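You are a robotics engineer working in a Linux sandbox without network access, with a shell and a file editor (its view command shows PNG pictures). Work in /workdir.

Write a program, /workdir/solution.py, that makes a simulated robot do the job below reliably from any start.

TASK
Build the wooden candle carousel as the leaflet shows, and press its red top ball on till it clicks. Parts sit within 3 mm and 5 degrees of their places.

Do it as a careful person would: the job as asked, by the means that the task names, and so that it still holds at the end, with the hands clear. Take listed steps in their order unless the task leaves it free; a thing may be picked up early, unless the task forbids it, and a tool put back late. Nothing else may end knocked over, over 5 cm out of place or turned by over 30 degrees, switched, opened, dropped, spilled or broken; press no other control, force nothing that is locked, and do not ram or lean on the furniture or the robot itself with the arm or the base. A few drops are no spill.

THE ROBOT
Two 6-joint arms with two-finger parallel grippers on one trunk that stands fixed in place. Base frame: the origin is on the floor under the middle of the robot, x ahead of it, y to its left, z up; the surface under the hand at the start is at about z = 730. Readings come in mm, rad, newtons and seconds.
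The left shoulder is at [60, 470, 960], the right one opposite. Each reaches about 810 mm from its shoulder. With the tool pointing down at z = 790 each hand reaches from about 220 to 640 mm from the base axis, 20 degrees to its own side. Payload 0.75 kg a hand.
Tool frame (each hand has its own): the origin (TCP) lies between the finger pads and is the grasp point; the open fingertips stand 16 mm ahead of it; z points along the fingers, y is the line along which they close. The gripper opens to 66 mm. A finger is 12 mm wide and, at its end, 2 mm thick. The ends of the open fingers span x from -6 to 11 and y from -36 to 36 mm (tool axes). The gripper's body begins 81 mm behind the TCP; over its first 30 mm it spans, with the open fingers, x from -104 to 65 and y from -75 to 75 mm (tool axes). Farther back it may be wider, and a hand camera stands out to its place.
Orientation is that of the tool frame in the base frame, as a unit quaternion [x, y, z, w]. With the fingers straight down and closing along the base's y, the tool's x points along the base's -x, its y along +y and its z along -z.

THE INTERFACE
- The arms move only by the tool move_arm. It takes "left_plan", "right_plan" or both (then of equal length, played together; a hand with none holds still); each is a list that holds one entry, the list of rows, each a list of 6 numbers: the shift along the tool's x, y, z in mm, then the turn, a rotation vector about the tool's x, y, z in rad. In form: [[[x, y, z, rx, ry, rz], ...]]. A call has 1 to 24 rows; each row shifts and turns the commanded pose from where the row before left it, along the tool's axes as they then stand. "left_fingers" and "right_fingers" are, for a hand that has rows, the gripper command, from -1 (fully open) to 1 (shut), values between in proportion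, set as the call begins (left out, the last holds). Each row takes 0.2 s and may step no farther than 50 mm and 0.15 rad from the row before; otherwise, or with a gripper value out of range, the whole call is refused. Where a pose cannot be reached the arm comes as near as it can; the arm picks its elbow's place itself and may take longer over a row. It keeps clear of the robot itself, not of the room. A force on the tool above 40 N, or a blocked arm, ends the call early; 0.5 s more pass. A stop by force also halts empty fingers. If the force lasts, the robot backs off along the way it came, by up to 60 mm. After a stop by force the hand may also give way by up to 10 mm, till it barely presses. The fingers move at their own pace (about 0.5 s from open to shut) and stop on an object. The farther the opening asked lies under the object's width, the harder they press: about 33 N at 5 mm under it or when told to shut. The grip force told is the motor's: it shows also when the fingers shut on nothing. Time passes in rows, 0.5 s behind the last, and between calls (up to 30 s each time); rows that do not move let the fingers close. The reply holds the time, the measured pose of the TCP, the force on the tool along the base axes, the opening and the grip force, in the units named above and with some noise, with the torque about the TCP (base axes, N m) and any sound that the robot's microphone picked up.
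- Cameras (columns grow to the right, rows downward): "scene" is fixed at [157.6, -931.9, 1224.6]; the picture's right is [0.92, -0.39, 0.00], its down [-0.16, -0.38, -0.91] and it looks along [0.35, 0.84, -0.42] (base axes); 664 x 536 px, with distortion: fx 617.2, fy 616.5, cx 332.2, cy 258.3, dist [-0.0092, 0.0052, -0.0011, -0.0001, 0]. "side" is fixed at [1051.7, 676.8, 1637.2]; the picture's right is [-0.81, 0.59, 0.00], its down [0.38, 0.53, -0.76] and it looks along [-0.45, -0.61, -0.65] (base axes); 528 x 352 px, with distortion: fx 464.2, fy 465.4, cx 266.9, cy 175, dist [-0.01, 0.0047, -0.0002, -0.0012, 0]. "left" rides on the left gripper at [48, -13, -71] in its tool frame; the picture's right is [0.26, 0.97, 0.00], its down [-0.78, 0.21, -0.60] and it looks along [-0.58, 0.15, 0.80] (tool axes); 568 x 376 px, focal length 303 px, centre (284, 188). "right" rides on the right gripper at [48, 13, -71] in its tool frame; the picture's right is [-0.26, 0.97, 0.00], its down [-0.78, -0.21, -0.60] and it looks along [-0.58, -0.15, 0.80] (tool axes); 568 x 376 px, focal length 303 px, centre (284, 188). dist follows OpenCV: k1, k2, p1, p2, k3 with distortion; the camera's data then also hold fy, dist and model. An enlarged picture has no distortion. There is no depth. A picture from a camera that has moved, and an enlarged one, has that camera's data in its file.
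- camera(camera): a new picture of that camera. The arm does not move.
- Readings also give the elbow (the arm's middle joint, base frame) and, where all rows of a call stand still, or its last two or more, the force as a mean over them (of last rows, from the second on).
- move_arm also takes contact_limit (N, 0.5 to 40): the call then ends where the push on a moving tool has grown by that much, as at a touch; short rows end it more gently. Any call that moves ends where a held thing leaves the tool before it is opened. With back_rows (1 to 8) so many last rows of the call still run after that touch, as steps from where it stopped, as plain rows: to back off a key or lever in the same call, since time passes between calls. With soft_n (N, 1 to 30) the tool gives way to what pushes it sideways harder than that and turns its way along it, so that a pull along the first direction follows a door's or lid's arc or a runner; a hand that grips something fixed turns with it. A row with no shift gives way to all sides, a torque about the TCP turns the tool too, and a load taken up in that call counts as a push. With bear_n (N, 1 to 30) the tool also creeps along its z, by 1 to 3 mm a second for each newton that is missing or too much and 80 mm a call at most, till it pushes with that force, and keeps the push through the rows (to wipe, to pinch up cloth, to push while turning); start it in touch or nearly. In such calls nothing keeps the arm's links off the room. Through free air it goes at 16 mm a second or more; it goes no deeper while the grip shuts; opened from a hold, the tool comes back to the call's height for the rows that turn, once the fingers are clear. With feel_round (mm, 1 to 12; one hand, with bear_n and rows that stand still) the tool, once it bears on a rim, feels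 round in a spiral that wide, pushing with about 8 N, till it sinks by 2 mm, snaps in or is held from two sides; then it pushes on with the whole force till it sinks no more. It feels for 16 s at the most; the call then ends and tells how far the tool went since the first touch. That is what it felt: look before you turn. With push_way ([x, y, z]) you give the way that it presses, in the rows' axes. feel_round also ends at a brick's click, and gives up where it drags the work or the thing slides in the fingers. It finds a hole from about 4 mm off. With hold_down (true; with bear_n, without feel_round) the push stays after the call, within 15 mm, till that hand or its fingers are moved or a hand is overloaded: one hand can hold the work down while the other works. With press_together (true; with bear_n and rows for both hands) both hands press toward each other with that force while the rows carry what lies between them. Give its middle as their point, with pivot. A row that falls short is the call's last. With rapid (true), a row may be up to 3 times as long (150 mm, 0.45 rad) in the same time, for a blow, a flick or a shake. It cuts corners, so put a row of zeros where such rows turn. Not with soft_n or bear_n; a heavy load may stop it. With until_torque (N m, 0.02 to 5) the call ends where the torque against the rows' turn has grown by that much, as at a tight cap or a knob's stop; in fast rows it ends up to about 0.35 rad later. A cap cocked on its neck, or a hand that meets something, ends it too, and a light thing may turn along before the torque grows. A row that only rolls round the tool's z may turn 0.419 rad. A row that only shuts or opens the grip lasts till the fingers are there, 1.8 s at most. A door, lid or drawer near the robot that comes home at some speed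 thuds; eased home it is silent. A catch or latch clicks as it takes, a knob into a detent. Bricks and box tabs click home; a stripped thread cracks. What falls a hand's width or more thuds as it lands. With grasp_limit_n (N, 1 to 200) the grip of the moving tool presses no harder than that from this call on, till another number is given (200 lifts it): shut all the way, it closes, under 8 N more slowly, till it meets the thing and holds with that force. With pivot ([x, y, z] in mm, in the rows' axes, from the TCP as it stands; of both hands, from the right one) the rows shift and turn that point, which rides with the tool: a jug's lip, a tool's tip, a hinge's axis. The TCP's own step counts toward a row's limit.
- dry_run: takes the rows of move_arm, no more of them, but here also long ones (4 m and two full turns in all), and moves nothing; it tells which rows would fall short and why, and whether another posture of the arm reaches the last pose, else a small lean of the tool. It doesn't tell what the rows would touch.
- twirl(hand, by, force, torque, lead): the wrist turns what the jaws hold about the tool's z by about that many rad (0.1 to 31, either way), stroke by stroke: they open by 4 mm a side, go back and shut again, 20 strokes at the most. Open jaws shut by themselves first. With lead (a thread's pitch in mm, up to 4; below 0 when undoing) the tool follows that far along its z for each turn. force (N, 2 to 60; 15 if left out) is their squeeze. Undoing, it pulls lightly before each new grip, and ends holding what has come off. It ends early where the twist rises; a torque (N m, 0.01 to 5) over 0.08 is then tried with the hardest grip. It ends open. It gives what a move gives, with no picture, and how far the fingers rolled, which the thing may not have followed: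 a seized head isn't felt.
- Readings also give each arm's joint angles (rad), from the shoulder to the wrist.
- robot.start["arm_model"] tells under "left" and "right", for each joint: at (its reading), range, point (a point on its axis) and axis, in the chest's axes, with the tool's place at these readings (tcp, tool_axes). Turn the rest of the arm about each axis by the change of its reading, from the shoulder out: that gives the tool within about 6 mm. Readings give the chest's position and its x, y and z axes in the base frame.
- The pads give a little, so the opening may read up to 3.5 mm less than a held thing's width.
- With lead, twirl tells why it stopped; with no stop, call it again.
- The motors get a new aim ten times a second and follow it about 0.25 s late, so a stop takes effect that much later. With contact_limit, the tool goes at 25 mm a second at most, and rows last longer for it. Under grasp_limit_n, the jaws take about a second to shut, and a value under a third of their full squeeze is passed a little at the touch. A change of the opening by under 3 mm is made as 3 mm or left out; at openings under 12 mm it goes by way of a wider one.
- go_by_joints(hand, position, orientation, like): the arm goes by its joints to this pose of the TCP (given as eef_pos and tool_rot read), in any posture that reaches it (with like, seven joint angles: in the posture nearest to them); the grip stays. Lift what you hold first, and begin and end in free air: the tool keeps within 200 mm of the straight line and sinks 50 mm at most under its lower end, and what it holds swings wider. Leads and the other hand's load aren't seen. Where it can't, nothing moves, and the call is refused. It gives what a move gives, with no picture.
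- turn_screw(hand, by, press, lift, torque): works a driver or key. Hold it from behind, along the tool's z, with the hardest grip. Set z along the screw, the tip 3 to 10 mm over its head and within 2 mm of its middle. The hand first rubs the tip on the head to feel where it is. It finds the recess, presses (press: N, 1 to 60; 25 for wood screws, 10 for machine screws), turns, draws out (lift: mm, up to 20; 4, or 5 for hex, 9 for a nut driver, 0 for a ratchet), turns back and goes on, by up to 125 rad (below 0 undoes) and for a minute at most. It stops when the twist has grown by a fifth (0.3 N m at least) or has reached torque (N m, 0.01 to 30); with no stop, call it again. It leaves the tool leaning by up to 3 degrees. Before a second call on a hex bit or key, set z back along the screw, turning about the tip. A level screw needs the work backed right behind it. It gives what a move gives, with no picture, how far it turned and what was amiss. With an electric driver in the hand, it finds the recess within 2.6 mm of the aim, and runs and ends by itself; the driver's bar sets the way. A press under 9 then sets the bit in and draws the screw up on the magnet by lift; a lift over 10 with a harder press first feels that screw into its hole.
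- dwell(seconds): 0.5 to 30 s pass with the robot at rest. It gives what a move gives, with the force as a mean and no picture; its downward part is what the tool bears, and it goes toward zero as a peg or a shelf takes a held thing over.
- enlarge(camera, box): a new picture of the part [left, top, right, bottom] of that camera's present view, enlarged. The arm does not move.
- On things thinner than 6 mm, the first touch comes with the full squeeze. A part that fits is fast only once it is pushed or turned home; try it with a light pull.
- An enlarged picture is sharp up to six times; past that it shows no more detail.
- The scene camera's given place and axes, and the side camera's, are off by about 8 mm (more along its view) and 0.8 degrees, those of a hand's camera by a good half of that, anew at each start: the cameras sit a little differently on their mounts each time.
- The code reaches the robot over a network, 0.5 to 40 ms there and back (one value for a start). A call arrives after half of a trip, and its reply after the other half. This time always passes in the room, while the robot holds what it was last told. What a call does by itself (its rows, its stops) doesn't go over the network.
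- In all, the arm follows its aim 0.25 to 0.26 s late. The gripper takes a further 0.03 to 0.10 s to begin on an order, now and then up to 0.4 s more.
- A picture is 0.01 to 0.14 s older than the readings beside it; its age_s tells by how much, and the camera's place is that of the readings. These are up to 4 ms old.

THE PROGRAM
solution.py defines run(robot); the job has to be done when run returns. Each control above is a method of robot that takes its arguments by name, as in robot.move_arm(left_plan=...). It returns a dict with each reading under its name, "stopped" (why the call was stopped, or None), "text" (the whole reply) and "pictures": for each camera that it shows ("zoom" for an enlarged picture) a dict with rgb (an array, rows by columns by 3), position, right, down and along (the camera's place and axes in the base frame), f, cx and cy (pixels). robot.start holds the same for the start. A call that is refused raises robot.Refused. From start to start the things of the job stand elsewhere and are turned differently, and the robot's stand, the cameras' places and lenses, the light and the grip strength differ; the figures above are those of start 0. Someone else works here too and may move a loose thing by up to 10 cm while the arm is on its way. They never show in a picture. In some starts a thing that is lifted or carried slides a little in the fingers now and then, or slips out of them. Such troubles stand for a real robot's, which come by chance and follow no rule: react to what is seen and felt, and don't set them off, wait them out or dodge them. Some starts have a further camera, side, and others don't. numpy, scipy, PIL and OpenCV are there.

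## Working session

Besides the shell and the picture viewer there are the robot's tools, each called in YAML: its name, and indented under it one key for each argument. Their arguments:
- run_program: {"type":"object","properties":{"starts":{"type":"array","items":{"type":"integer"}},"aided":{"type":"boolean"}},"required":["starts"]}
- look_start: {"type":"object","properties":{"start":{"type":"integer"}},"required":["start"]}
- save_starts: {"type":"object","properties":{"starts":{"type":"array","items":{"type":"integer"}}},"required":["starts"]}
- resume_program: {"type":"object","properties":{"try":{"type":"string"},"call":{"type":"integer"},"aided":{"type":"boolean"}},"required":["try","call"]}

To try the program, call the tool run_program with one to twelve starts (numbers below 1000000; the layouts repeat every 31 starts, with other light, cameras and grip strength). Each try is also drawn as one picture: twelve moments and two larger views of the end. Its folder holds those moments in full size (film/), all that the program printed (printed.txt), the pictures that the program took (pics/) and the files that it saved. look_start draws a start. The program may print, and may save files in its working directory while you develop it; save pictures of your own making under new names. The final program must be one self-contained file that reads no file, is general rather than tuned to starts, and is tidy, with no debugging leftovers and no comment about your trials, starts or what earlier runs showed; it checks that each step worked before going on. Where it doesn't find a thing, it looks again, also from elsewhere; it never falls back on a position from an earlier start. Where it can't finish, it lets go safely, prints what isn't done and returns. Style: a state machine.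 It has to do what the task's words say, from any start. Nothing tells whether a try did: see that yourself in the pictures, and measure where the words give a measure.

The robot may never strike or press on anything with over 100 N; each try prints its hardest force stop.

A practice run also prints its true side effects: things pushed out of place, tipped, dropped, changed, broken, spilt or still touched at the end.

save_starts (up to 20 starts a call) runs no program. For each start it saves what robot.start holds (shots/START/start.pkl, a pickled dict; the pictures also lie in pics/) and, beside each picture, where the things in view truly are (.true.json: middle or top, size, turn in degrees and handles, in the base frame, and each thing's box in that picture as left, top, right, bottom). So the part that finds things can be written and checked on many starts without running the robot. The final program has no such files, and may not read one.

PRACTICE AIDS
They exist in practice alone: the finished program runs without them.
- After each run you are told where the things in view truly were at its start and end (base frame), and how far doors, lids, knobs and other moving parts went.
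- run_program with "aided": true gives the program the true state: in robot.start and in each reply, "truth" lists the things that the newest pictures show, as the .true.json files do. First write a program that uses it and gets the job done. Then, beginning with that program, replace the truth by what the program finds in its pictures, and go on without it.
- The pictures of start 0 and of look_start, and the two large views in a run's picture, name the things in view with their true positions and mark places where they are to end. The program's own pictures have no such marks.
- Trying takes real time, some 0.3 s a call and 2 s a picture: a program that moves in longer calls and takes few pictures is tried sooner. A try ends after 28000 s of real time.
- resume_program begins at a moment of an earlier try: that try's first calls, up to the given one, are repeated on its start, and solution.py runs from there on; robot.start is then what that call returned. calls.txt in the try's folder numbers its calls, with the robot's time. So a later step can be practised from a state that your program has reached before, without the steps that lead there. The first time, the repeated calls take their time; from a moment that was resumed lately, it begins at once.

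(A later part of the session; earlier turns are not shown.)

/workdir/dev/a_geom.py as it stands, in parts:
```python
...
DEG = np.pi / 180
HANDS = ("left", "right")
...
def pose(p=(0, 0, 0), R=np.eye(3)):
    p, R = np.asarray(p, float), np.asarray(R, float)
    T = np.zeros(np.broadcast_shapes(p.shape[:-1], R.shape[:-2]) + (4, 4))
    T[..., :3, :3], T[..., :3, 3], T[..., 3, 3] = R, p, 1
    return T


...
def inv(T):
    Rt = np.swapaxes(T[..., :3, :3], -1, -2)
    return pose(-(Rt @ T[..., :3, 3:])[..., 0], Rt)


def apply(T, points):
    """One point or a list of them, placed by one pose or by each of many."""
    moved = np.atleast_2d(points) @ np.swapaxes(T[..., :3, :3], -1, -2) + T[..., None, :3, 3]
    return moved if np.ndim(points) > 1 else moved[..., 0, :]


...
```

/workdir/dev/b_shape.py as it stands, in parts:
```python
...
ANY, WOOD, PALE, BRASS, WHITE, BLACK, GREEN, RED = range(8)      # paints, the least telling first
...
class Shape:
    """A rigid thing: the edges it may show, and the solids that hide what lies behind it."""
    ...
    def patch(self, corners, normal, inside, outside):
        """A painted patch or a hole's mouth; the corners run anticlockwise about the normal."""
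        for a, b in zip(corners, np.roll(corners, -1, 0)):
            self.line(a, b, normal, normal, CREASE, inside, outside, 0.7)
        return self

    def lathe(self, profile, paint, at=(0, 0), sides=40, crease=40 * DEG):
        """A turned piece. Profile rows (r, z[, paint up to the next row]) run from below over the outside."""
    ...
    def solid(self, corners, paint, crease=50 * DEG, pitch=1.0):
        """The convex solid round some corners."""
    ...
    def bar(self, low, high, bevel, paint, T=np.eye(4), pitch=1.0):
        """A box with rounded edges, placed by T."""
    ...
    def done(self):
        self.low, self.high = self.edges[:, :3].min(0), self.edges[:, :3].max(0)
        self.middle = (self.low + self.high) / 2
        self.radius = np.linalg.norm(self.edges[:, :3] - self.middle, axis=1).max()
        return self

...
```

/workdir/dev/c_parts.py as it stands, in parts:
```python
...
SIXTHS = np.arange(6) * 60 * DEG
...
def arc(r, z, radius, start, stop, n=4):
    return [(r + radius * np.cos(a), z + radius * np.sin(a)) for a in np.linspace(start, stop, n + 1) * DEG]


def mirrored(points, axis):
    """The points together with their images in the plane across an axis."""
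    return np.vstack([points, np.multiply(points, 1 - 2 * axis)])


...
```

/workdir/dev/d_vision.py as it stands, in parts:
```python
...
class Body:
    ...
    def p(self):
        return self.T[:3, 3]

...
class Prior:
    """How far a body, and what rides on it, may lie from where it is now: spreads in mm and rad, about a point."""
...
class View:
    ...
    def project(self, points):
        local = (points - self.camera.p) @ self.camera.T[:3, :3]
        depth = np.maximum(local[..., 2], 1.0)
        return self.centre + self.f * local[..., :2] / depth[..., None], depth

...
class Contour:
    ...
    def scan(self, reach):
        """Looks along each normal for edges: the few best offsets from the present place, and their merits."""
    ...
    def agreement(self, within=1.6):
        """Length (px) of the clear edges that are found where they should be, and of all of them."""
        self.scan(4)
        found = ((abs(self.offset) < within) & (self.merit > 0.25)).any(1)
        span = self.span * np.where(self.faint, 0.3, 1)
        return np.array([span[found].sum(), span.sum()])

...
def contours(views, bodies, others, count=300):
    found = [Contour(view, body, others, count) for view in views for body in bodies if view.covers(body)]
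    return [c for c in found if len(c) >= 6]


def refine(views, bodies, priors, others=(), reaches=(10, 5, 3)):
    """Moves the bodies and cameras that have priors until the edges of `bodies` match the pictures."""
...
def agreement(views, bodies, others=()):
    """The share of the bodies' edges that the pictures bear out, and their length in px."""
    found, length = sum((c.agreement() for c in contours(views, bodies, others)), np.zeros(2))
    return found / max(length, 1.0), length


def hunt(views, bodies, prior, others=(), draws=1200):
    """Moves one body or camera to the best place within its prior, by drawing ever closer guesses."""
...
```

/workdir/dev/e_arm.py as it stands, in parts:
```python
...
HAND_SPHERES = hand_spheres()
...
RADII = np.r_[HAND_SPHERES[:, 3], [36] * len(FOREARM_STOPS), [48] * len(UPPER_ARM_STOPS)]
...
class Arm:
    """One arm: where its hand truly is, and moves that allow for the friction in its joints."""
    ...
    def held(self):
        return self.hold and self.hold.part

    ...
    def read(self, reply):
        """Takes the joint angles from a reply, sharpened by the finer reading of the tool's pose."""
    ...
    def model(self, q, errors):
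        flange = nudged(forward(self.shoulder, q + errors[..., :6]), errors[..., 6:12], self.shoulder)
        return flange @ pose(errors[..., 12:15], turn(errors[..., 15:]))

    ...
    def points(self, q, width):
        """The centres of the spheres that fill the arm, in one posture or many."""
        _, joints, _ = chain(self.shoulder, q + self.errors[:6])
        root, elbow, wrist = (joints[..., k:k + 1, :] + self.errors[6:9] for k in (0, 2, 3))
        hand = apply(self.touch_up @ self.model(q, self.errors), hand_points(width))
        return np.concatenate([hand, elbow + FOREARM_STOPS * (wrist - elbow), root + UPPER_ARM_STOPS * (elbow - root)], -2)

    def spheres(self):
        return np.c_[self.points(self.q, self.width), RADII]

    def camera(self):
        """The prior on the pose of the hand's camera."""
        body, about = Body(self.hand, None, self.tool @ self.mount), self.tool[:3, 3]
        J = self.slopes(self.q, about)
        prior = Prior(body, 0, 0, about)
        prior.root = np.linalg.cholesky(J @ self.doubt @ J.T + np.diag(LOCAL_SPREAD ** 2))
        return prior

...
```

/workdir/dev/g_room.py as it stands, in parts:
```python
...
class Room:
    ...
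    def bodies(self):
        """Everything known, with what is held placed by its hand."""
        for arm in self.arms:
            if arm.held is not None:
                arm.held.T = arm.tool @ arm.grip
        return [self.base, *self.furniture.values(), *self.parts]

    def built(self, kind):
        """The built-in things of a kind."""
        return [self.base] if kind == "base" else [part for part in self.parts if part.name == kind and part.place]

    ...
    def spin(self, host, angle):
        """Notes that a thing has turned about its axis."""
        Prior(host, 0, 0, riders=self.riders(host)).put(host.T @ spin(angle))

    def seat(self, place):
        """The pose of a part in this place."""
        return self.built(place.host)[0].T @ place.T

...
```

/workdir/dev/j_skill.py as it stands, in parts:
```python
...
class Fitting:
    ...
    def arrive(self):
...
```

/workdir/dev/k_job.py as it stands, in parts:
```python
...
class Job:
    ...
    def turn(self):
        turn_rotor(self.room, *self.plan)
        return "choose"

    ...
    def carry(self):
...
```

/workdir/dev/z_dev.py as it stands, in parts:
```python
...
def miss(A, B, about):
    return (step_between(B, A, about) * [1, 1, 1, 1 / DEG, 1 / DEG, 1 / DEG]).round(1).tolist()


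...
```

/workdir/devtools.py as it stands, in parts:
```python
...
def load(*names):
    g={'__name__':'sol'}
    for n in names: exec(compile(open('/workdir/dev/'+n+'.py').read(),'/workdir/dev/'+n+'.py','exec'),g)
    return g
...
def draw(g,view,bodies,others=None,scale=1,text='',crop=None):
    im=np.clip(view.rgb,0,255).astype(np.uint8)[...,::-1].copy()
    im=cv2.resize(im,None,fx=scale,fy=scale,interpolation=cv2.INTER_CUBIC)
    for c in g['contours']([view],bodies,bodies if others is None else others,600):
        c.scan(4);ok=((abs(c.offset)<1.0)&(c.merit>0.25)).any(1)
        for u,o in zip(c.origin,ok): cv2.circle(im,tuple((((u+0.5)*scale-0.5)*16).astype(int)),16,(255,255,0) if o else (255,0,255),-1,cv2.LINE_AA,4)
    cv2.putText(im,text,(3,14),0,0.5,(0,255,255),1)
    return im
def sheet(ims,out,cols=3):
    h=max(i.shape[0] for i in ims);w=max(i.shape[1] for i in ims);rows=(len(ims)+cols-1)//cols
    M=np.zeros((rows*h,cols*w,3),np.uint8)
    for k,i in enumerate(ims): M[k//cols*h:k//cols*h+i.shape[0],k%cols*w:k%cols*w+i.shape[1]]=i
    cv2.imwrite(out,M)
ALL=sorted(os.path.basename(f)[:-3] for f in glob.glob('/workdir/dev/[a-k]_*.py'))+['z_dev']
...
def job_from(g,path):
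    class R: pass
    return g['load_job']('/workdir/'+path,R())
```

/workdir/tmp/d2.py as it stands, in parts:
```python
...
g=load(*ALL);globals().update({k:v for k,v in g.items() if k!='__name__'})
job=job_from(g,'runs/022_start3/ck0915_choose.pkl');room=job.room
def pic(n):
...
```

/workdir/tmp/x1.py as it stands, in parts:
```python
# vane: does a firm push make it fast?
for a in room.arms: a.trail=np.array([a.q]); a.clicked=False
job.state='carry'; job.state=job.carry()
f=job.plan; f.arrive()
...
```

resume_program:
  try: "022_start3"
  call: 927

```text
start 3: the program ran to its end; ended at 1010 s after 105 calls; force stops 0; side effects: none; picture: runs/023_start3/film.png
truly, at the start (base frame, mm): carousel base middle [485.0, 0.0, 744.0], turned -90.0 degrees; carousel turntable middle [555.0, -327.0, 829.0], turned -90.0 degrees; little fir tree middle [510.0, 207.0, 767.0], turned -90.0 degrees; turned post middle [420.0, -172.0, 811.0], turned -90.0 degrees; small red candle middle [355.0, -172.0, 773.0], turned -90.0 degrees; little fir tree middle [304.0, 161.0, 759.0], turned -178.0 degrees; turned post middle [420.0, -252.0, 811.0], turned -90.0 degrees; small red candle middle [355.0, -252.0, 773.0], turned -90.0 degrees; little fir tree middle [641.0, 178.0, 750.0], turned 151.0 degrees; turned post middle [420.0, -332.0, 811.0], turned -90.0 degrees; small red candle middle [355.0, -332.0, 773.0], turned -90.0 degrees; three-armed top frame middle [542.0, -200.0, 751.0], turned -90.0 degrees; vane hub middle [370.0, 180.0, 747.0], turned -90.0 degrees; wooden vane middle [350.0, 310.0, 756.0], turned -90.0 degrees; wooden vane middle [396.0, 310.0, 756.0], turned -90.0 degrees; wooden vane middle [442.0, 310.0, 756.0],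 turned -90.0 degrees
truly, at the end (base frame, mm): carousel base middle [484.0, 0.0, 744.0], turned -90.0 degrees; carousel turntable middle [484.0, 1.0, 838.0], turned -86.0 degrees; little fir tree middle [458.0, 0.0, 795.0], turned -117.0 degrees; turned post middle [541.0, 0.0, 821.0], turned -137.0 degrees; small red candle middle [522.0, 66.0, 781.0], turned -134.0 degrees; little fir tree middle [537.0, 43.0, 755.0], turned -98.0 degrees; turned post middle [455.0, 51.0, 820.0], turned 135.0 degrees; small red candle middle [521.0, -65.0, 781.0], turned -151.0 degrees; little fir tree middle [498.0, -21.0, 795.0], turned 1.0 degrees; turned post middle [455.0, -50.0, 820.0], turned -121.0 degrees; small red candle middle [409.0, 1.0, 781.0], turned 105.0 degrees; three-armed top frame middle [498.0, 1.0, 888.0], turned -90.0 degrees; vane hub middle [484.0, 1.0, 911.0], turned 155.0 degrees; wooden vane middle [349.0, 310.0, 756.0], turned -90.0 degrees; wooden vane middle [395.0, 311.0, 756.0], turned -90.0 degrees; wooden vane middle [441.0, 311.0, 756.0], turned -90.0 degrees
```

```bash
cd /workdir; V=' look \| end ' ./lg 023_start3 0 100
```

```text
927 carry 2.12 2.12 None
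935   seen [2.6 -1.3 0.1 -0.7 0.4 2.4] 2.42 28.54 host tilt 2.86
936   step 20.54 0.88 19.61
937   step 14 0.71 14.91
938   step 14.91 1.73 11.21
939   step 13.0 0.89 10.67
940   step 13.0 0.87 10.94
941   step 13.0 1.32 10.97
946   seen [-1.5 2.2 0.0 1.5 -1.0 0.1] 2.67 11.58 host tilt 0.22
947   step 13.0 1.16 14.47
948   step 14.47 1.4 21.33
949   step 15.0 1.33 20.68
950   step 15.0 1.62 20.75
955   seen [2.9 -1.4 0.1 -0.7 -0.1 -0.8] 2.91 20.07 host tilt 1.52
956   step 14 0.57 12.66
961   seen [-0.7 0.2 -0.0 -0.8 1.2 0.5] 1.09 13.3 host tilt 2.01
962   step 13.3 1.86 16.17
963   step 15.0 1.58 13.03
964   step 13.03 0.58 11.6
965   step 7.5 1.0 5.53
970   seen [-0.1 1.1 0.0 4.7 8.7 -0.0] 1.05 10.29 host tilt 1.52
971   step 13.0 3.44 13.52
972   step 13.52 1.32 12.66
973   step 13.0 1.15 12.18
974   step 13.0 1.09 11.47
975   step 7.5 1.54 10.71
980   seen [-1.7 1.6 0.0 0.2 1.0 0.2] 2.2 11.74 host tilt 0.76
981   step 13.0 0.77 13.9
982   step 13.9 0.86 15.14
983   step 15.0 0.4 15.4
988   seen [1.5 -0.8 0.0 -0.5 0.6 0.7] 1.35 14.4 host tilt 1.85
989   step 14.4 0.28 13.96
990   step 7.5 0.1 9.54
991   step 7.04 0.57 6.42
996   seen [1.6 -0.4 0.0 0.0 -0.3 -0.6] 1.31 5.75 host tilt 2.28
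997   step 1.75 0.2 2.9
998   step -1.0 0.17 2.42
999   step -1.0 0.21 0.93
1004   seen [1.5 -0.8 0.1 -0.3 -0.1 -0.8] 1.29 0.44 host tilt 2.46
1005 force [-4.6 6.8 6.9] 10.9
1006 force [6.7 -8.4 2.7] 10.9
1011   seen [0.8 -0.5 -0.0 1.4 2.6 -0.3] 1.31 0.41 host tilt 2.22
1012 force [10.6 -10.5 18.5] 10.9
1013 force [-9.9 11.0 -4.2] 10.9
1018   seen [1.1 -0.8 -0.0 1.1 3.6 0.7] 1.44 0.98 host tilt 2.46
1019 force [8.8 -9.4 26.2] 10.9
1020 force [-1.2 2.0 0.4] 10.9
1025   seen [1.2 3.0 -0.2 -1.2 2.6 7.4] 4.51 -1.49 host tilt 7.74
1032 vane [1.8 0.3 0.7 0.3 3.8 -0.1]
1032 vane [1.7 -0.0 0.9 0.8 4.4 -0.0]
1032 vane [10.1 -0.2 0.7 2.2 6.3 9.9]
1032 ===== choose
```

```bash
cd /workdir; ls runs/023_start3/*.jpg | tr '\n' ' '; ./py -c "
import cv2,numpy as np
ims=[cv2.imread(f'runs/023_start3/look{n}.jpg') for n in ('0970','1004','1025')]
print([i.shape for i in ims])
cv2.imwrite('tmp/a.png',np.vstack([np.hstack([i[:376,:568],i[:376,1136:],i[376:752,568:1136]]) for i in ims]))"
```

```text
runs/023_start3/look0935.jpg runs/023_start3/look0946.jpg runs/023_start3/look0955.jpg runs/023_start3/look0961.jpg runs/023_start3/look0970.jpg runs/023_start3/look0980.jpg runs/023_start3/look0988.jpg runs/023_start3/look0996.jpg runs/023_start3/look1004.jpg runs/023_start3/look1011.jpg runs/023_start3/look1018.jpg runs/023_start3/look1025.jpg runs/023_start3/look1032.jpg [(752, 1704, 3), (752, 1704, 3), (752, 1704, 3)]
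```

View /workdir/tmp/a.png

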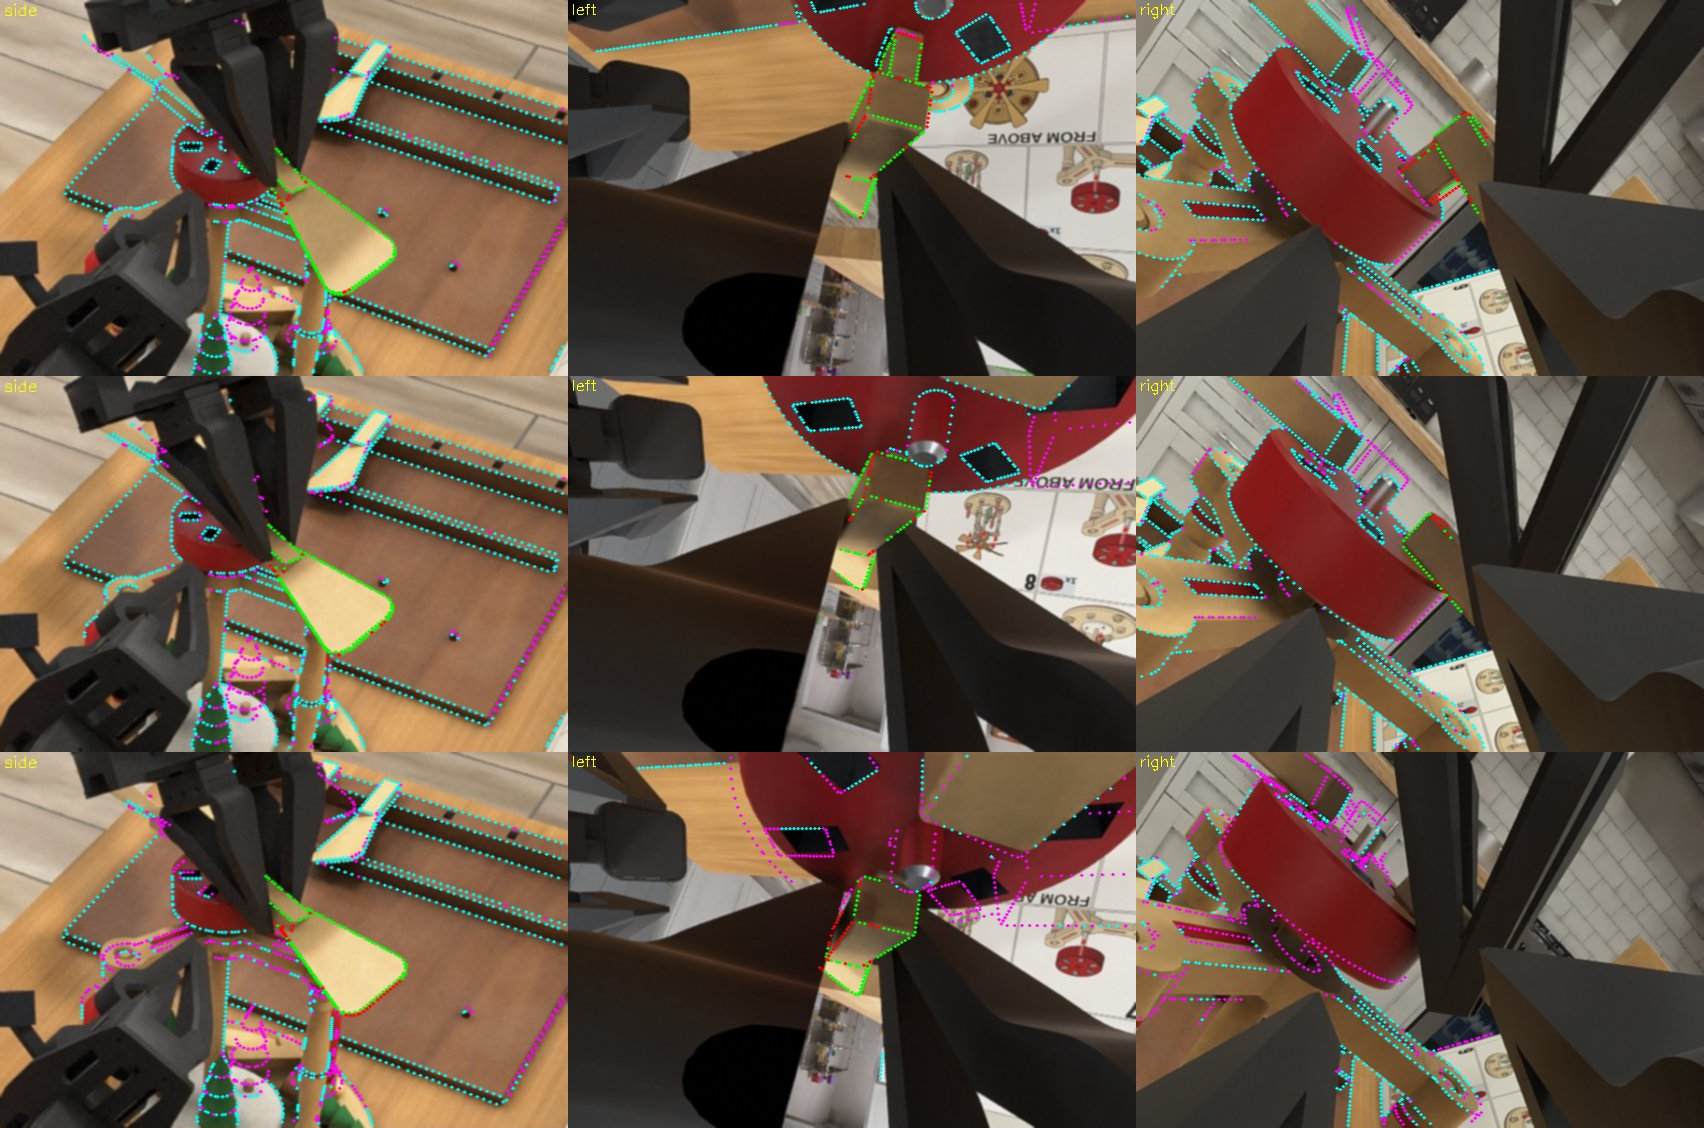

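```bash
cd /workdir; ./py -c "
import cv2,numpy as np
ims=[cv2.imread(f'runs/{r}_start3/look{n}.jpg') for r,n in (('022','0935'),('023','0935'),('023','0946'),('023','0961'))]
print([i.shape for i in ims])
cv2.imwrite('tmp/a.png',cv2.resize(np.vstack([np.hstack([i[:376,:1136],i[376:752,:568]]) for i in ims]),None,fx=0.85,fy=0.85,interpolation=cv2.INTER_AREA))"; grep look runs/023_start3/log.txt | head -6 | cut -c1-150
```

```text
[(752, 1704, 3), (752, 1704, 3), (752, 1704, 3), (752, 1704, 3)]
[935 938s 141r] look vane 0.71 si0.84/415 le0.73/525 ri0.64/185 ri0.55/363 others 0.80 sd [0.4, 0.43, 0.18]
[946 945s 157r] look vane 0.74 si0.75/424 le0.78/549 le0.79/540 ri0.59/184 ri0.64/345 others 0.80 sd [0.33, 0.37, 0.17]
[955 951s 170r] look vane 0.73 si0.82/413 le0.72/540 le0.72/524 ri0.68/151 ri0.65/297 others 0.82 sd [0.36, 0.38, 0.15]
[961 955s 178r] look vane 0.76 si0.84/422 le0.73/555 le0.76/543 ri0.68/182 ri0.73/346 others 0.82 sd [0.33, 0.37, 0.19]
[970 961s 190r] look vane 0.73 si0.93/431 le0.73/481 le0.73/501 ri0.53/132 ri0.51/274 others 0.80 sd [0.36, 0.38, 0.19]
[980 969s 211r] look vane 0.72 si0.85/411 le0.70/492 le0.68/467 ri0.57/149 ri0.73/319 others 0.79 sd [0.35, 0.4, 0.18]
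```

View /workdir/tmp/a.png

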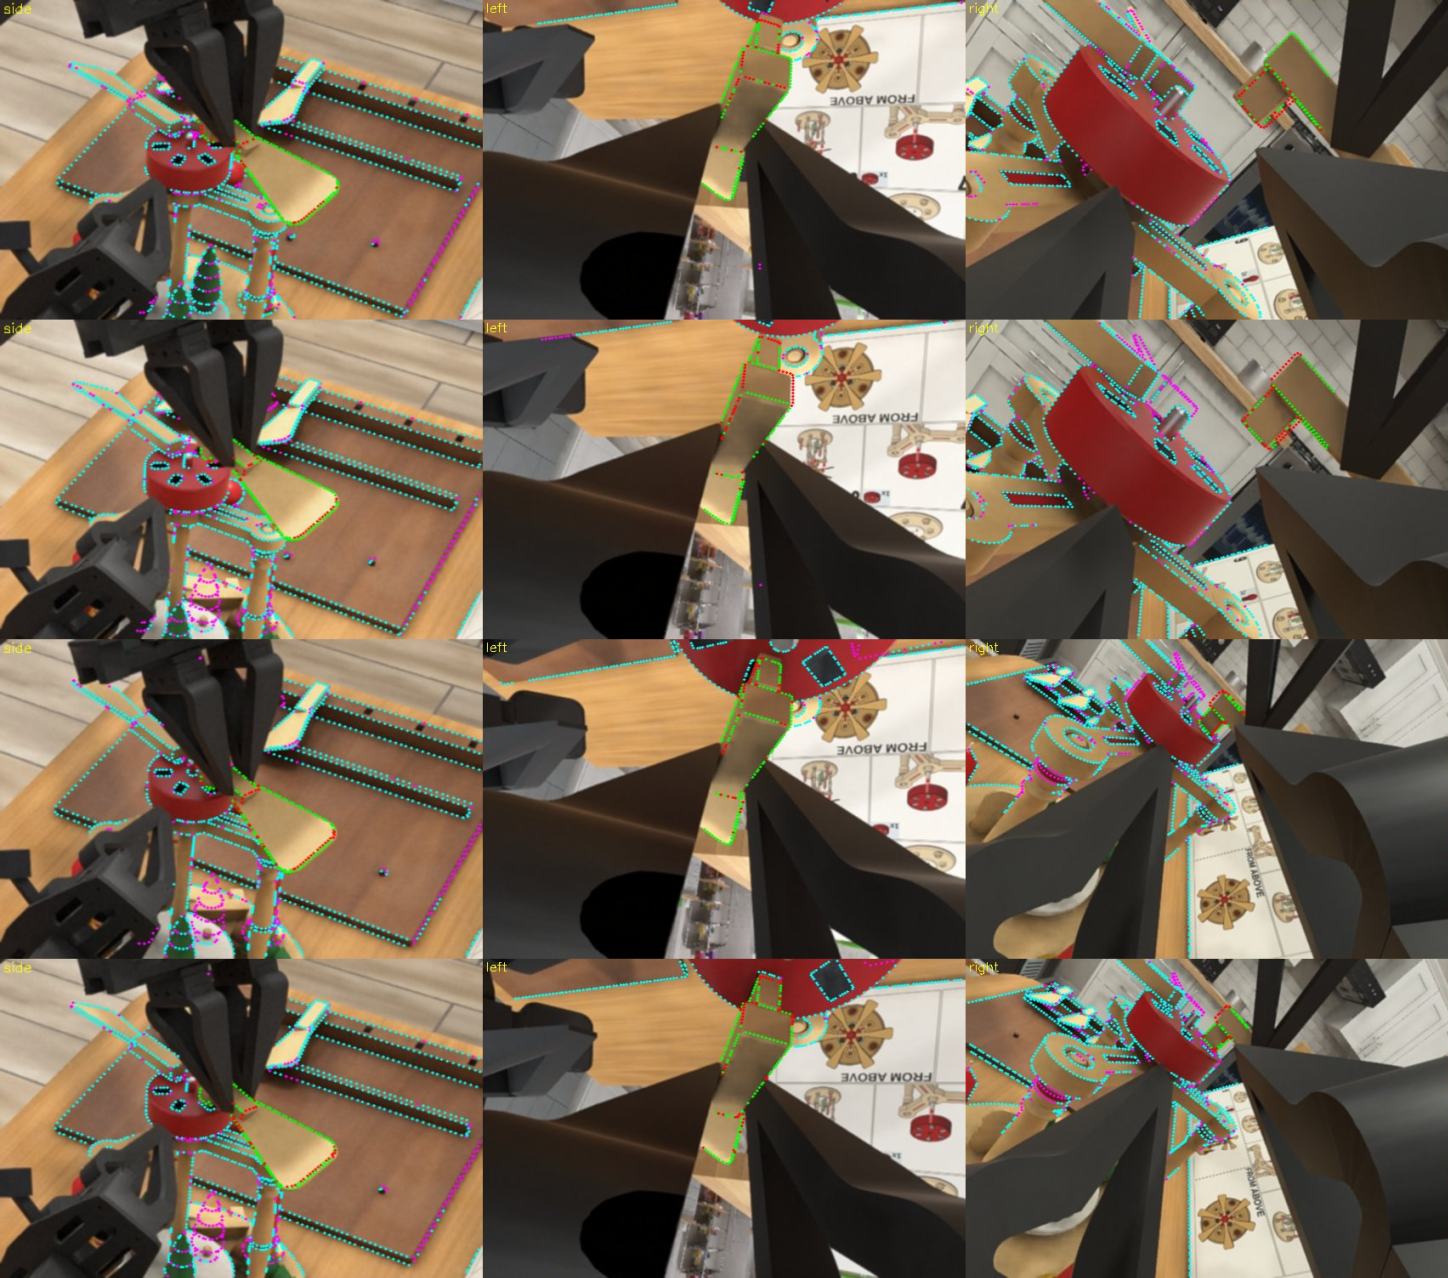

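```bash
cd /workdir; cat >> devtools.py <<'E'
def saved_views(g,room,run,numbers):
    """Views of saved pictures, with camera priors; hand cameras placed by the room's calibration."""
    import json
    views,priors,cams=[],[],{}
    for n in numbers:
        d=json.load(open(f'/workdir/runs/{run}/pics/{n:03d}_zoom.json'));d['rgb']=cv2.imread(f'/workdir/runs/{run}/pics/{n:03d}_zoom.png')[...,::-1]
        T=g['picture_pose'](d);name=None
        for k,l in room.lenses.items():
            if k not in g['HANDS'] and np.linalg.norm(T[:3,3]-l['position'])<1: name=k
        if name:
            if name not in cams:
                cams[name]=g['Body'](name,None,[f for f in room.fixed if f.name==name][0].T);priors.append(g['Prior'](cams[name],.4,.002,room.base.p))
        else:
            best=None
            for a in room.arms:
                st=pickle.load(open('/workdir/shots/0/start.pkl','rb'))
                m=g['inv'](g['pose'](st[a.hand+'_eef_pos'],g['Rotation'].from_quat(st[a.hand+'_tool_rot']).as_matrix()))@g['picture_pose'](st['pictures'][a.hand])
                if abs(d.get('hand',0))==0 and (best is None) and a.hand not in [k for k,c in cams.items() if np.linalg.norm(c.raw-T[:3,3])>1] if False else True:
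                    pass
            for a in room.arms:
                if a.hand in cams and np.linalg.norm(cams[a.hand].raw-T[:3,3])<1: name=a.hand
            if name is None:
                a=[a for a in room.arms if a.hand not in cams][0];name=a.hand
                st=pickle.load(open('/workdir/shots/0/start.pkl','rb'))
                m=g['inv'](g['pose'](st[a.hand+'_eef_pos'],g['Rotation'].from_quat(st[a.hand+'_tool_rot']).as_matrix()))@g['picture_pose'](st['pictures'][a.hand])
                a.q=g['inverse'](a.shoulder,T@g['inv'](m));a.touch_up=np.eye(4);p=a.camera();cams[name]=p.body;p.body.raw=T[:3,3];priors.append(p)
        views.append((d,cams[name]))
    sp=np.vstack([a.spheres() for a in room.arms])
    return [g['View'](d,c,sp) for d,c in views],priors
E
./py - <<'E'
import re
s=open('/workdir/devtools.py').read()
i=s.index("            best=None\n");j=s.index("            for a in room.arms:\n                if a.hand in cams")
open('/workdir/devtools.py','w').write(s[:i]+s[j:])
E
ls runs/022_start3/pics | grep png | cut -c1-3 | tr '\n' ' '; echo;  ls runs/023_start3/pics | grep png | cut -d_ -f1 | sort -n | head -12| tr '\n' ' '; sed -n 928,936p runs/023_start3/calls.txt; ls runs/023_start3/film
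```

```text
864 867 868 869 875 876 877 881 882 883 884 885 886 890 891 892 893 894 897 898 899 900 901 903 904 905 906 907 910 911 912 913 914 915 917 918 919 920 926 927 928 929 933 934 935 936 937 941 942 943 944 945 951 952 953 954 955 957 958 959 960 961 964 965 966 967 968 970 971 972 978 979 980 984 985 986 987 988 
982 986 987 988 989 990 998 999 1000 1001 1002 1007 928 927.8 s move_arm
929 932.2 s move_arm
930 937.6 s move_arm
931 937.6 s enlarge
932 937.7 s enlarge
933 937.9 s enlarge
934 937.9 s enlarge
935 938.3 s enlarge
936 941.2 s move_arm
00_806s.png
01_806s.png
02_850s.png
03_850s.png
04_896s.png
05_896s.png
06_943s.png
07_943s.png
08_995s.png
09_995s.png
10_1010s.png
11_1010s.png
```

```bash
cd /workdir; cat > tmp/d3.py <<'E'
from devtools import *
g=load(*ALL);globals().update({k:v for k,v in g.items() if k!='__name__'})
for run,ck,groups in (('022_start3','ck0863_choose',[(910,915),(933,937),(941,945),(951,955),(957,961)]),('022_start3','ck0927_fit',[(964,968),(984,988)])):
  for a,b in groups:
    job=job_from(g,f'runs/{run}/{ck}.pkl');room=job.room
    for arm in room.arms: arm.hold=None
    views,cams=saved_views(g,room,run,range(a,b+1))
    B=room.bodies();hub=room.built('hub')[0];V=room.built('vane')
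    for p in cams:
        if p.body.name in HANDS:
            w=[v for v in views if v.camera is p.body][:1];hunt(w,B,p,B,1500);refine(w,B,[p],B,(8,4))
    pr=Prior(hub,1,[.05,.05,.1],hub.p,riders=V);hunt(views,[hub],pr,B);refine(views,[hub],[pr],B)
    ps=[Prior(v,2,.08,v.p) for v in V]
    for p in ps: hunt(views,[p.body],p,B)
    refine(views,B,cams+ps+[Prior(hub,1,.03),Prior(room.built('turntable')[0],1,.02)],B)
    print(a,'hub',miss(inv(room.seat(hub.place))@hub.T,np.eye(4),np.zeros(3))[:5],[(miss(inv(room.seat(v.place))@v.T,np.eye(4),np.zeros(3)),round(agreement(views,[v],B)[0],2)) for v in V])
E
./py tmp/d3.py
```

```text
910 hub [0.1, -0.4, 0.1, -0.4, -2.7] [([1.7, 0.0, 0.9, 0.8, 4.4, 0.0], np.float64(0.91))]
933 hub [-0.4, -0.4, 0.5, -0.3, -2.8] [([1.7, -0.1, 0.8, -0.3, 4.1, 0.1], np.float64(0.91))]
941 hub [-0.5, -0.4, 0.5, -0.3, -3.0] [([1.7, -0.5, 0.6, -1.7, 3.5, 0.7], np.float64(0.8))]
951 hub [0.3, -0.4, -0.1, -0.8, -3.0] [([1.6, -0.3, 0.7, -1.6, 4.0, -0.0], np.float64(0.8))]
957 hub [-0.3, -0.5, 0.3, -1.5, -2.7] [([1.6, 0.0, 1.0, -0.8, 4.5, -0.7], np.float64(0.87))]
964 hub [-0.0, -0.5, 0.0, -1.7, -2.8] [([2.0, 0.2, 0.7, 0.4, 3.6, -0.0], np.float64(0.87)), ([1.7, -0.3, 0.8, -1.3, 3.5, 0.4], np.float64(0.85))]
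984 hub [0.0, -0.5, -0.0, -1.5, -2.5] [([2.2, 0.6, 1.0, 1.7, 3.7, -0.2], np.float64(0.81)), ([2.0, -0.4, 0.4, 1.5, 4.5, -0.7], np.float64(0.88))]
```

```bash
cd /workdir; cat > tmp/d4.py <<'E'
from devtools import *
g=load(*ALL);globals().update({k:v for k,v in g.items() if k!='__name__'})
job=job_from(g,'runs/022_start3/ck0927_fit.pkl');room=job.room
job.carry();f=job.plan;arm=f.arm
def fake(self,path,pace=44,free=True,**o):
    V=room.built('vane')[0];tree=cKDTree(apply(V.T,V.shape.skin))
    print(self.hand,len(path))
    for q in path[::2]:
        pts=self.points(q,self.width);d=tree.query(pts)[0]-RADII
        T=self.model(q,self.errors)
        l=tree.query(apply(T@self.grip,self.held.shape.skin))[0].min() if self.held else 0
        print('  ',q,T[:3,3].round(),'arm %.0f (%d) load %.0f'%(d.min(),d.argmin(),l))
    self.q=path[-1]
Arm.follow=fake
f.arrive()
print(len(HAND_SPHERES))
E
./py tmp/d4.py; head -3 runs/023_start3/moves.txt | awk '{for(i=1;i<=15;i++) printf "%.2f ",$i; print ""}'
```

```text
right 11
   [0.63 0.32 1.6  0.92 0.6  0.28] [ 471.  -62. 1002.] arm 89 (6) load 0
   [0.51 0.15 1.61 0.73 0.78 0.22] [ 476. -135. 1063.] arm 184 (7) load 0
   [ 0.38 -0.03  1.62  0.55  0.96  0.17] [ 466. -218. 1112.] arm 276 (7) load 0
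   [ 0.25 -0.2   1.63  0.37  1.14  0.11] [ 440. -305. 1152.] arm 370 (7) load 0
   [ 0.13 -0.38  1.64  0.18  1.32  0.06] [ 396. -392. 1184.] arm 465 (7) load 0
   [ 0.   -0.55  1.65  0.    1.5   0.  ] [ 331. -469. 1210.] arm 559 (1) load 0
left 22
   [-0.07  0.85  1.14 -0.62  1.21  1.72] [599. 318. 813.] arm 182 (94) load 192
   [-0.14  0.85  1.02 -0.55  1.28  1.51] [606. 288. 843.] arm 169 (94) load 163
   [-0.21  0.85  0.9  -0.47  1.35  1.31] [609. 258. 874.] arm 159 (54) load 138
   [-0.28  0.85  0.77 -0.4   1.43  1.1 ] [608. 229. 907.] arm 137 (54) load 118
   [-0.35  0.85  0.65 -0.32  1.5   0.89] [603. 201. 942.] arm 123 (42) load 106
   [-0.42  0.85  0.53 -0.25  1.58  0.68] [593. 176. 977.] arm 116 (6) load 106
   [-0.5   0.87  0.5  -0.18  1.53  0.49] [587. 142. 972.] arm 94 (14) load 94
   [-0.57  0.9   0.47 -0.11  1.49  0.3 ] [579. 108. 968.] arm 80 (28) load 69
   [-0.65  0.92  0.45 -0.04  1.44  0.11] [569.  73. 965.] arm 67 (46) load 54
   [-0.73  0.94  0.42  0.04  1.4  -0.08] [555.  38. 964.] arm 51 (46) load 38
   [-0.8   0.97  0.39  0.11  1.35 -0.27] [538.   2. 963.] arm 41 (34) load 18
right 11
   [ 0.04 -0.42  1.64  0.17  1.48 -0.03] [ 361. -423. 1184.] arm 499 (1) load 0
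   [ 0.12 -0.17  1.62  0.52  1.45 -0.08] [ 402. -330. 1137.] arm 390 (1) load 0
   [ 0.19  0.08  1.6   0.87  1.42 -0.13] [ 429. -245. 1096.] arm 297 (1) load 0
   [ 0.27  0.33  1.58  1.22  1.39 -0.19] [ 452. -172. 1055.] arm 210 (0) load 0
   [ 0.35  0.58  1.55  1.57  1.36 -0.24] [ 477. -115. 1000.] arm 129 (0) load 0
   [ 0.43  0.83  1.53  1.91  1.33 -0.29] [501. -77. 922.] arm 74 (0) load 0
104
1.00 1.00 0.00 0.70 0.41 1.59 1.01 0.52 0.31 0.00 -0.55 1.65 0.00 1.50 0.00 
0.00 1.00 1.00 -0.04 0.85 1.21 -0.66 1.17 1.83 -0.84 0.98 0.38 0.14 1.33 -0.37 
1.00 1.00 0.00 -0.01 -0.55 1.66 0.01 1.49 -0.01 0.43 0.83 1.53 1.91 1.33 -0.29 
```

```bash
cd /workdir; ./py -c "
import cv2,numpy as np,glob
fs=sorted(glob.glob('runs/023_start3/film/*.png'))
ims=[cv2.imread(f) for f in fs];print([i.shape for i in ims][:2]);print(sorted(glob.glob('runs/022_start3/film/*.png')))
ims=[cv2.resize(ims[k][130:400,230:520],None,fx=2,fy=2,interpolation=cv2.INTER_CUBIC) for k in (2,4,6)]
cv2.imwrite('tmp/a.png',np.hstack(ims))"; diff <(head -927 runs/022_start3/calls.txt) <(head -927 runs/023_start3/calls.txt) | head -8
```

```text
[(400, 640, 3), (400, 640, 3)]
['runs/022_start3/film/00_0s.png', 'runs/022_start3/film/01_38s.png', 'runs/022_start3/film/02_65s.png', 'runs/022_start3/film/03_117s.png', 'runs/022_start3/film/04_168s.png', 'runs/022_start3/film/05_242s.png', 'runs/022_start3/film/06_301s.png', 'runs/022_start3/film/07_425s.png', 'runs/022_start3/film/08_582s.png', 'runs/022_start3/film/09_763s.png', 'runs/022_start3/film/10_847s.png', 'runs/022_start3/film/11_939s.png']
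896,927c896,927
< 896 897.0 s move_arm
< 897 898.2 s move_arm
< 898 898.2 s enlarge
< 899 898.3 s enlarge
< 900 898.5 s enlarge
< 901 898.6 s enlarge
< 902 899.0 s enlarge
```

View /workdir/tmp/a.png

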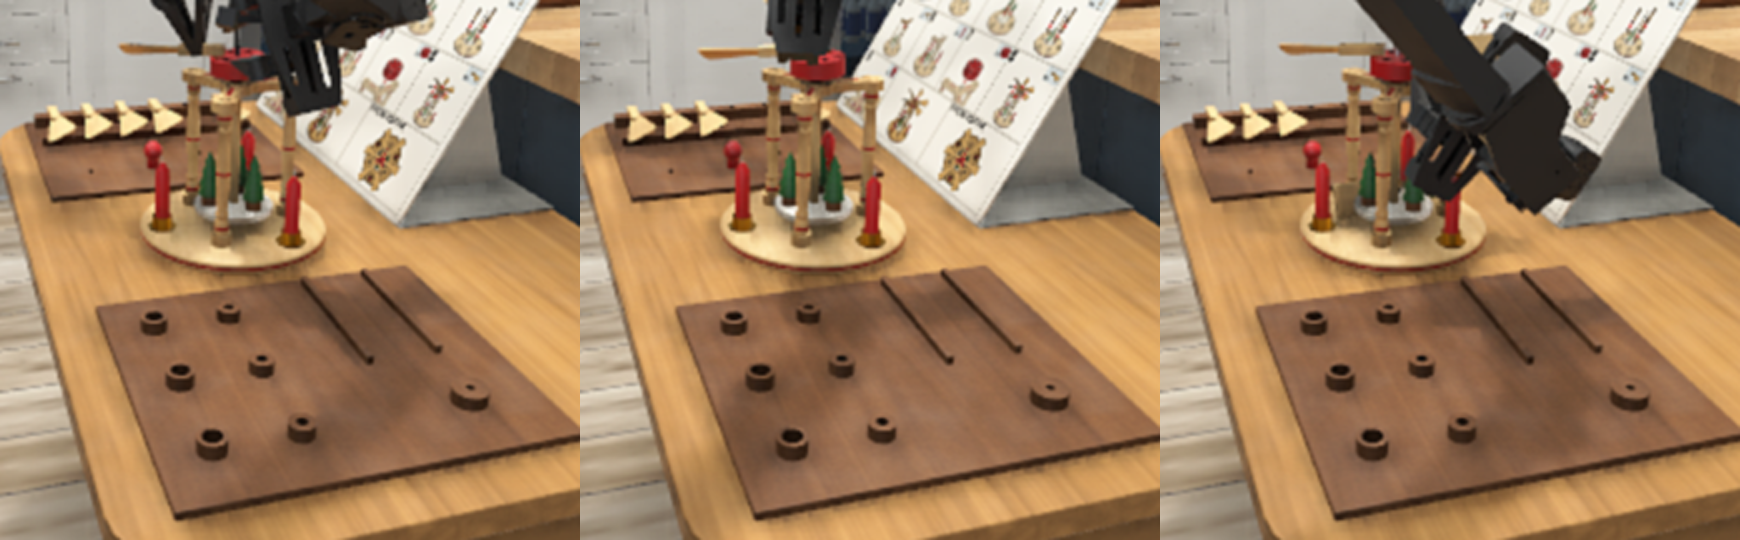

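```bash
cd /workdir
cat > tmp/d5.py <<'E'
from devtools import *
g=load(*ALL);globals().update({k:v for k,v in g.items() if k!='__name__'})
ims=[]
for run,ck,a,b in (('022_start3','ck0826_fit',881,886),('022_start3','ck0877_fit',933,937),('022_start3','ck0927_fit',984,988)):
    job=job_from(g,f'runs/{run}/{ck}.pkl');room=job.room;arm=room.arms[0];part=arm.held
    views,cams=saved_views(g,room,run,range(a,b+1))
    B=room.bodies();O=[b for b in B if b is not part]
    for p in cams:
        if p.body.name in HANDS:
            w=[v for v in views if v.camera is p.body][:1];hunt(w,O,p,B,1500);refine(w,O,[p],B,(8,4))
            if p.body.name=='left': part.T=p.body.T@inv(arm.mount)@arm.grip
    pr=Prior(part,3,.05);hunt(views,[part],pr,B);refine(views,B,cams+[pr],B)
    v=views[-1];im=draw(g,v,[part],B,4);u=(v.project(part.p)[0]*4).astype(int)
    im=cv2.copyMakeBorder(im,280,280,280,280,0);ims.append(im[u[1]:u[1]+560,u[0]:u[0]+560])
sheet(ims,'tmp/a.png',3)
E
./py tmp/d5.py
```

```text
(no output)
```

View /workdir/tmp/a.png

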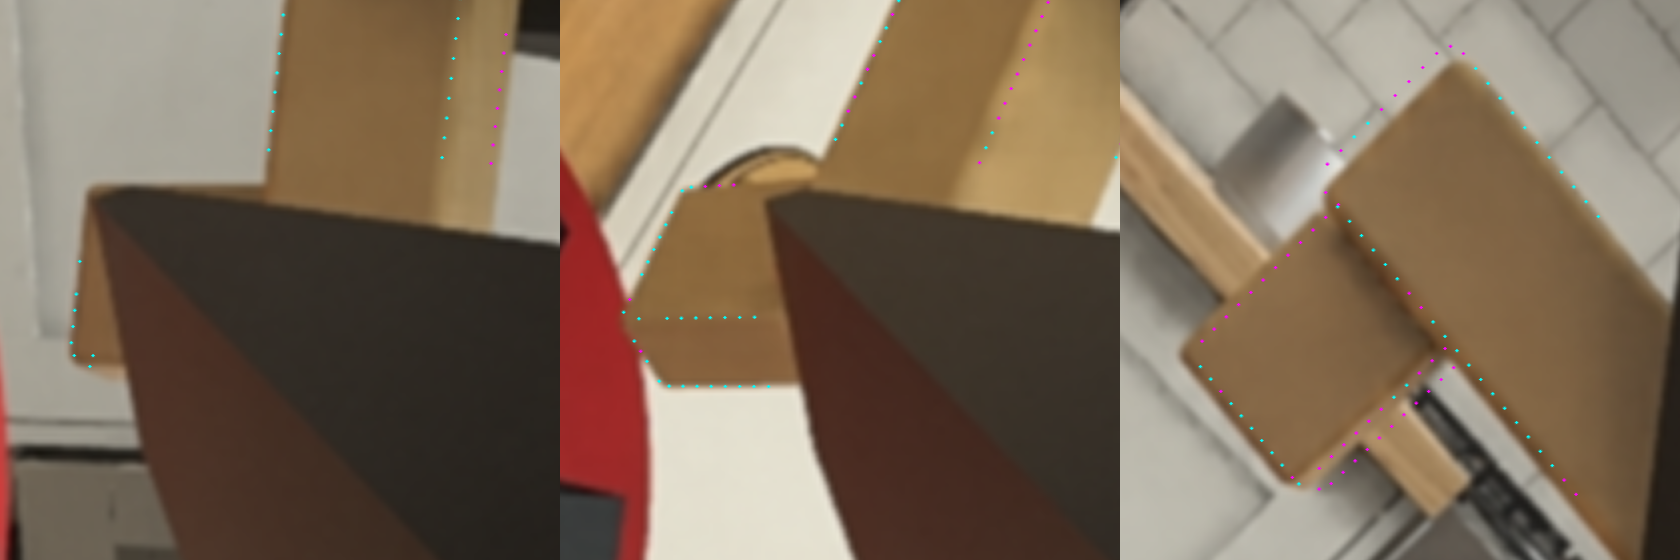

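```bash
cd /workdir; cat > tmp/d6.py <<'E'
from devtools import *
g=load(*ALL);globals().update({k:v for k,v in g.items() if k!='__name__'})
sets=[]
for run,ck,a,b in (('022_start3','ck0826_fit',881,886),('022_start3','ck0826_fit',890,894),('022_start3','ck0877_fit',933,937),('022_start3','ck0877_fit',941,945),('022_start3','ck0927_fit',984,988),('023_start3','',986,990),('023_start3','',998,1002),('023_start3','',1007,1011),('022_start3','ck0863_choose',910,915),('022_start3','ck0915_choose',964,968)):
    job=job_from(g,f'runs/022_start3/{ck or "ck0927_fit"}.pkl');room=job.room;arm=room.arms[0];part=arm.held or room.built('vane')[0]
    try: views,cams=saved_views(g,room,run,range(a,b+1))
    except Exception as e: print('skip',a);continue
    B=room.bodies();O=[b for b in B if b is not part]
    for p in cams:
        if p.body.name in HANDS:
            w=[v for v in views if v.camera is p.body][:1];hunt(w,O,p,B,1500);refine(w,O,[p],B,(8,4))
            if p.body.name=='left' and arm.held: part.T=p.body.T@inv(arm.mount)@arm.grip
    hub=room.built('hub')[0]
    pr=Prior(part,3,.05);hunt(views,[part],pr,B);ps=cams+[pr,Prior(hub,1,.04)];refine(views,B,ps,B)
    print(a,agreement(views,[part],B));sets.append((views,B,ps,part,hub))
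P=dict(x0=-6.2,x1=38.7,w=6.1,h=9.45,p0=-5.7,p1=4.3,pw=3,pd=11,bx=32.7,by=8,tx=88.5,ty=11.1,tr=8.1,th=1.07,bz=4.75,pitch=26.7,s0=12.6,s1=23,sw=3.2)
def vs(P):
    shape = Shape().bar((P['x0'],-P['w'],0),(P['x1'],P['w'],P['h']),0.5,WOOD).bar((P['p0'],-P['pw'],-P['pd']),(P['p1'],P['pw'],1),0.5,WOOD)
    outline=[(x,y,P['th']) for x,y in [(P['bx'],P['by'])]+arc(P['tx'],P['ty'],P['tr'],0,100,5)]
    return shape.solid(apply(pose(P['bz']*Z,turn(P['pitch']*DEG*X)),mirrored(mirrored(outline,Y),Z)),WOOD).done()
def hs(P):
    shape = Shape().lathe([(0, 0), (26, 0), (27, 1), (27, 17), (26, 18), (2.9, 18, BLACK), (2.9, 13)], RED, sides=100, crease=60 * DEG)
    for a in SIXTHS: shape.patch(apply(spin(a), [(P['s0'], -P['sw'], 18), (P['s1'], -P['sw'], 18), (P['s1'], P['sw'], 18), (P['s0'], P['sw'], 18)]), Z, ANY, RED)
    return shape.done()
def score(P,k):
    s=hs(P) if k[0]=='s' else vs(P);t=n=0
    for views,B,ps,part,hub in sets:
        b=hub if k[0]=='s' else part;b.shape=s
        for c in contours(views,[b],B,3000):
            c.scan(4);t+=((c.merit/(1+(c.offset/1.2)**2)).max(1)-0.3).sum()
    return t
for it in range(3):
    for k in P:
        ds=np.array([-.5,-.25,0,.25,.5])*(2 if k in('pitch','bx') else 1)*(1 if it<2 else .6)
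        sc=np.array([score({**P,k:P[k]+d},k) for d in ds]);c=np.polyfit(ds,sc,2)
        P[k]=round(float(P[k]+(np.clip(-c[1]/2/c[0],ds[0],ds[-1]) if c[0]<0 else ds[sc.argmax()])),2)
    print(P,flush=True)
    score(P,'s');score(P,'x')
    for views,B,ps,part,hub in sets: refine(views,B,ps,B,(3,3))
    print([round(agreement(v,[p],B)[0],2) for v,B,_,p,_ in sets])
E
timeout 570 ./py tmp/d6.py
```

```text
881 (np.float64(0.8431719397281204), np.float64(2217.363329604205))
890 (np.float64(0.7888060469326494), np.float64(2206.9398238657404))
933 (np.float64(0.8137750192010997), np.float64(1865.2059272484933))
941 (np.float64(0.7712295052288597), np.float64(1944.0375905986893))
984 (np.float64(0.7162973308232335), np.float64(2067.558017451127))
986 (np.float64(0.6952994663138569), np.float64(2035.2703062694738))
998 (np.float64(0.7591131931547428), np.float64(1956.7612264065015))
1007 (np.float64(0.7296659897711889), np.float64(1936.8877979301442))
910 (np.float64(0.9138297383931759), np.float64(2941.13929336294))
964 (np.float64(0.8571682976680177), np.float64(2398.717957861215))
{'x0': -6.1, 'x1': 38.74, 'w': 6.12, 'h': 9.43, 'p0': -5.45, 'p1': 4.8, 'pw': 3.1, 'pd': 11.27, 'bx': 33.21, 'by': 7.99, 'tx': 88.97, 'ty': 11.2, 'tr': 8.11, 'th': 1.09, 'bz': 4.77, 'pitch': 26.75, 's0': 12.65, 's1': 23.02, 'sw': 3.19}
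[np.float64(0.86), np.float64(0.85), np.float64(0.82), np.float64(0.8), np.float64(0.78), np.float64(0.75), np.float64(0.78), np.float64(0.78), np.float64(0.91), np.float64(0.87)]
{'x0': -6.04, 'x1': 38.8, 'w': 6.13, 'h': 9.4, 'p0': -5.61, 'p1': 4.68, 'pw': 3.04, 'pd': 11.39, 'bx': 33.47, 'by': 7.97, 'tx': 89.18, 'ty': 11.23, 'tr': 8.13, 'th': 1.1, 'bz': 4.79, 'pitch': 26.81, 's0': 12.65, 's1': 23.03, 'sw': 3.18}
[np.float64(0.85), np.float64(0.84), np.float64(0.84), np.float64(0.82), np.float64(0.77), np.float64(0.77), np.float64(0.73), np.float64(0.83), np.float64(0.92), np.float64(0.87)]
{'x0': -5.97, 'x1': 38.94, 'w': 6.1, 'h': 9.41, 'p0': -5.71, 'p1': 4.39, 'pw': 3.04, 'pd': 11.42, 'bx': 33.62, 'by': 7.95, 'tx': 89.28, 'ty': 11.23, 'tr': 8.12, 'th': 1.12, 'bz': 4.81, 'pitch': 26.92, 's0': 12.66, 's1': 23.05, 'sw': 3.19}
[np.float64(0.86), np.float64(0.85), np.float64(0.82), np.float64(0.82), np.float64(0.8), np.float64(0.82), np.float64(0.79), np.float64(0.83), np.float64(0.92), np.float64(0.86)]
```

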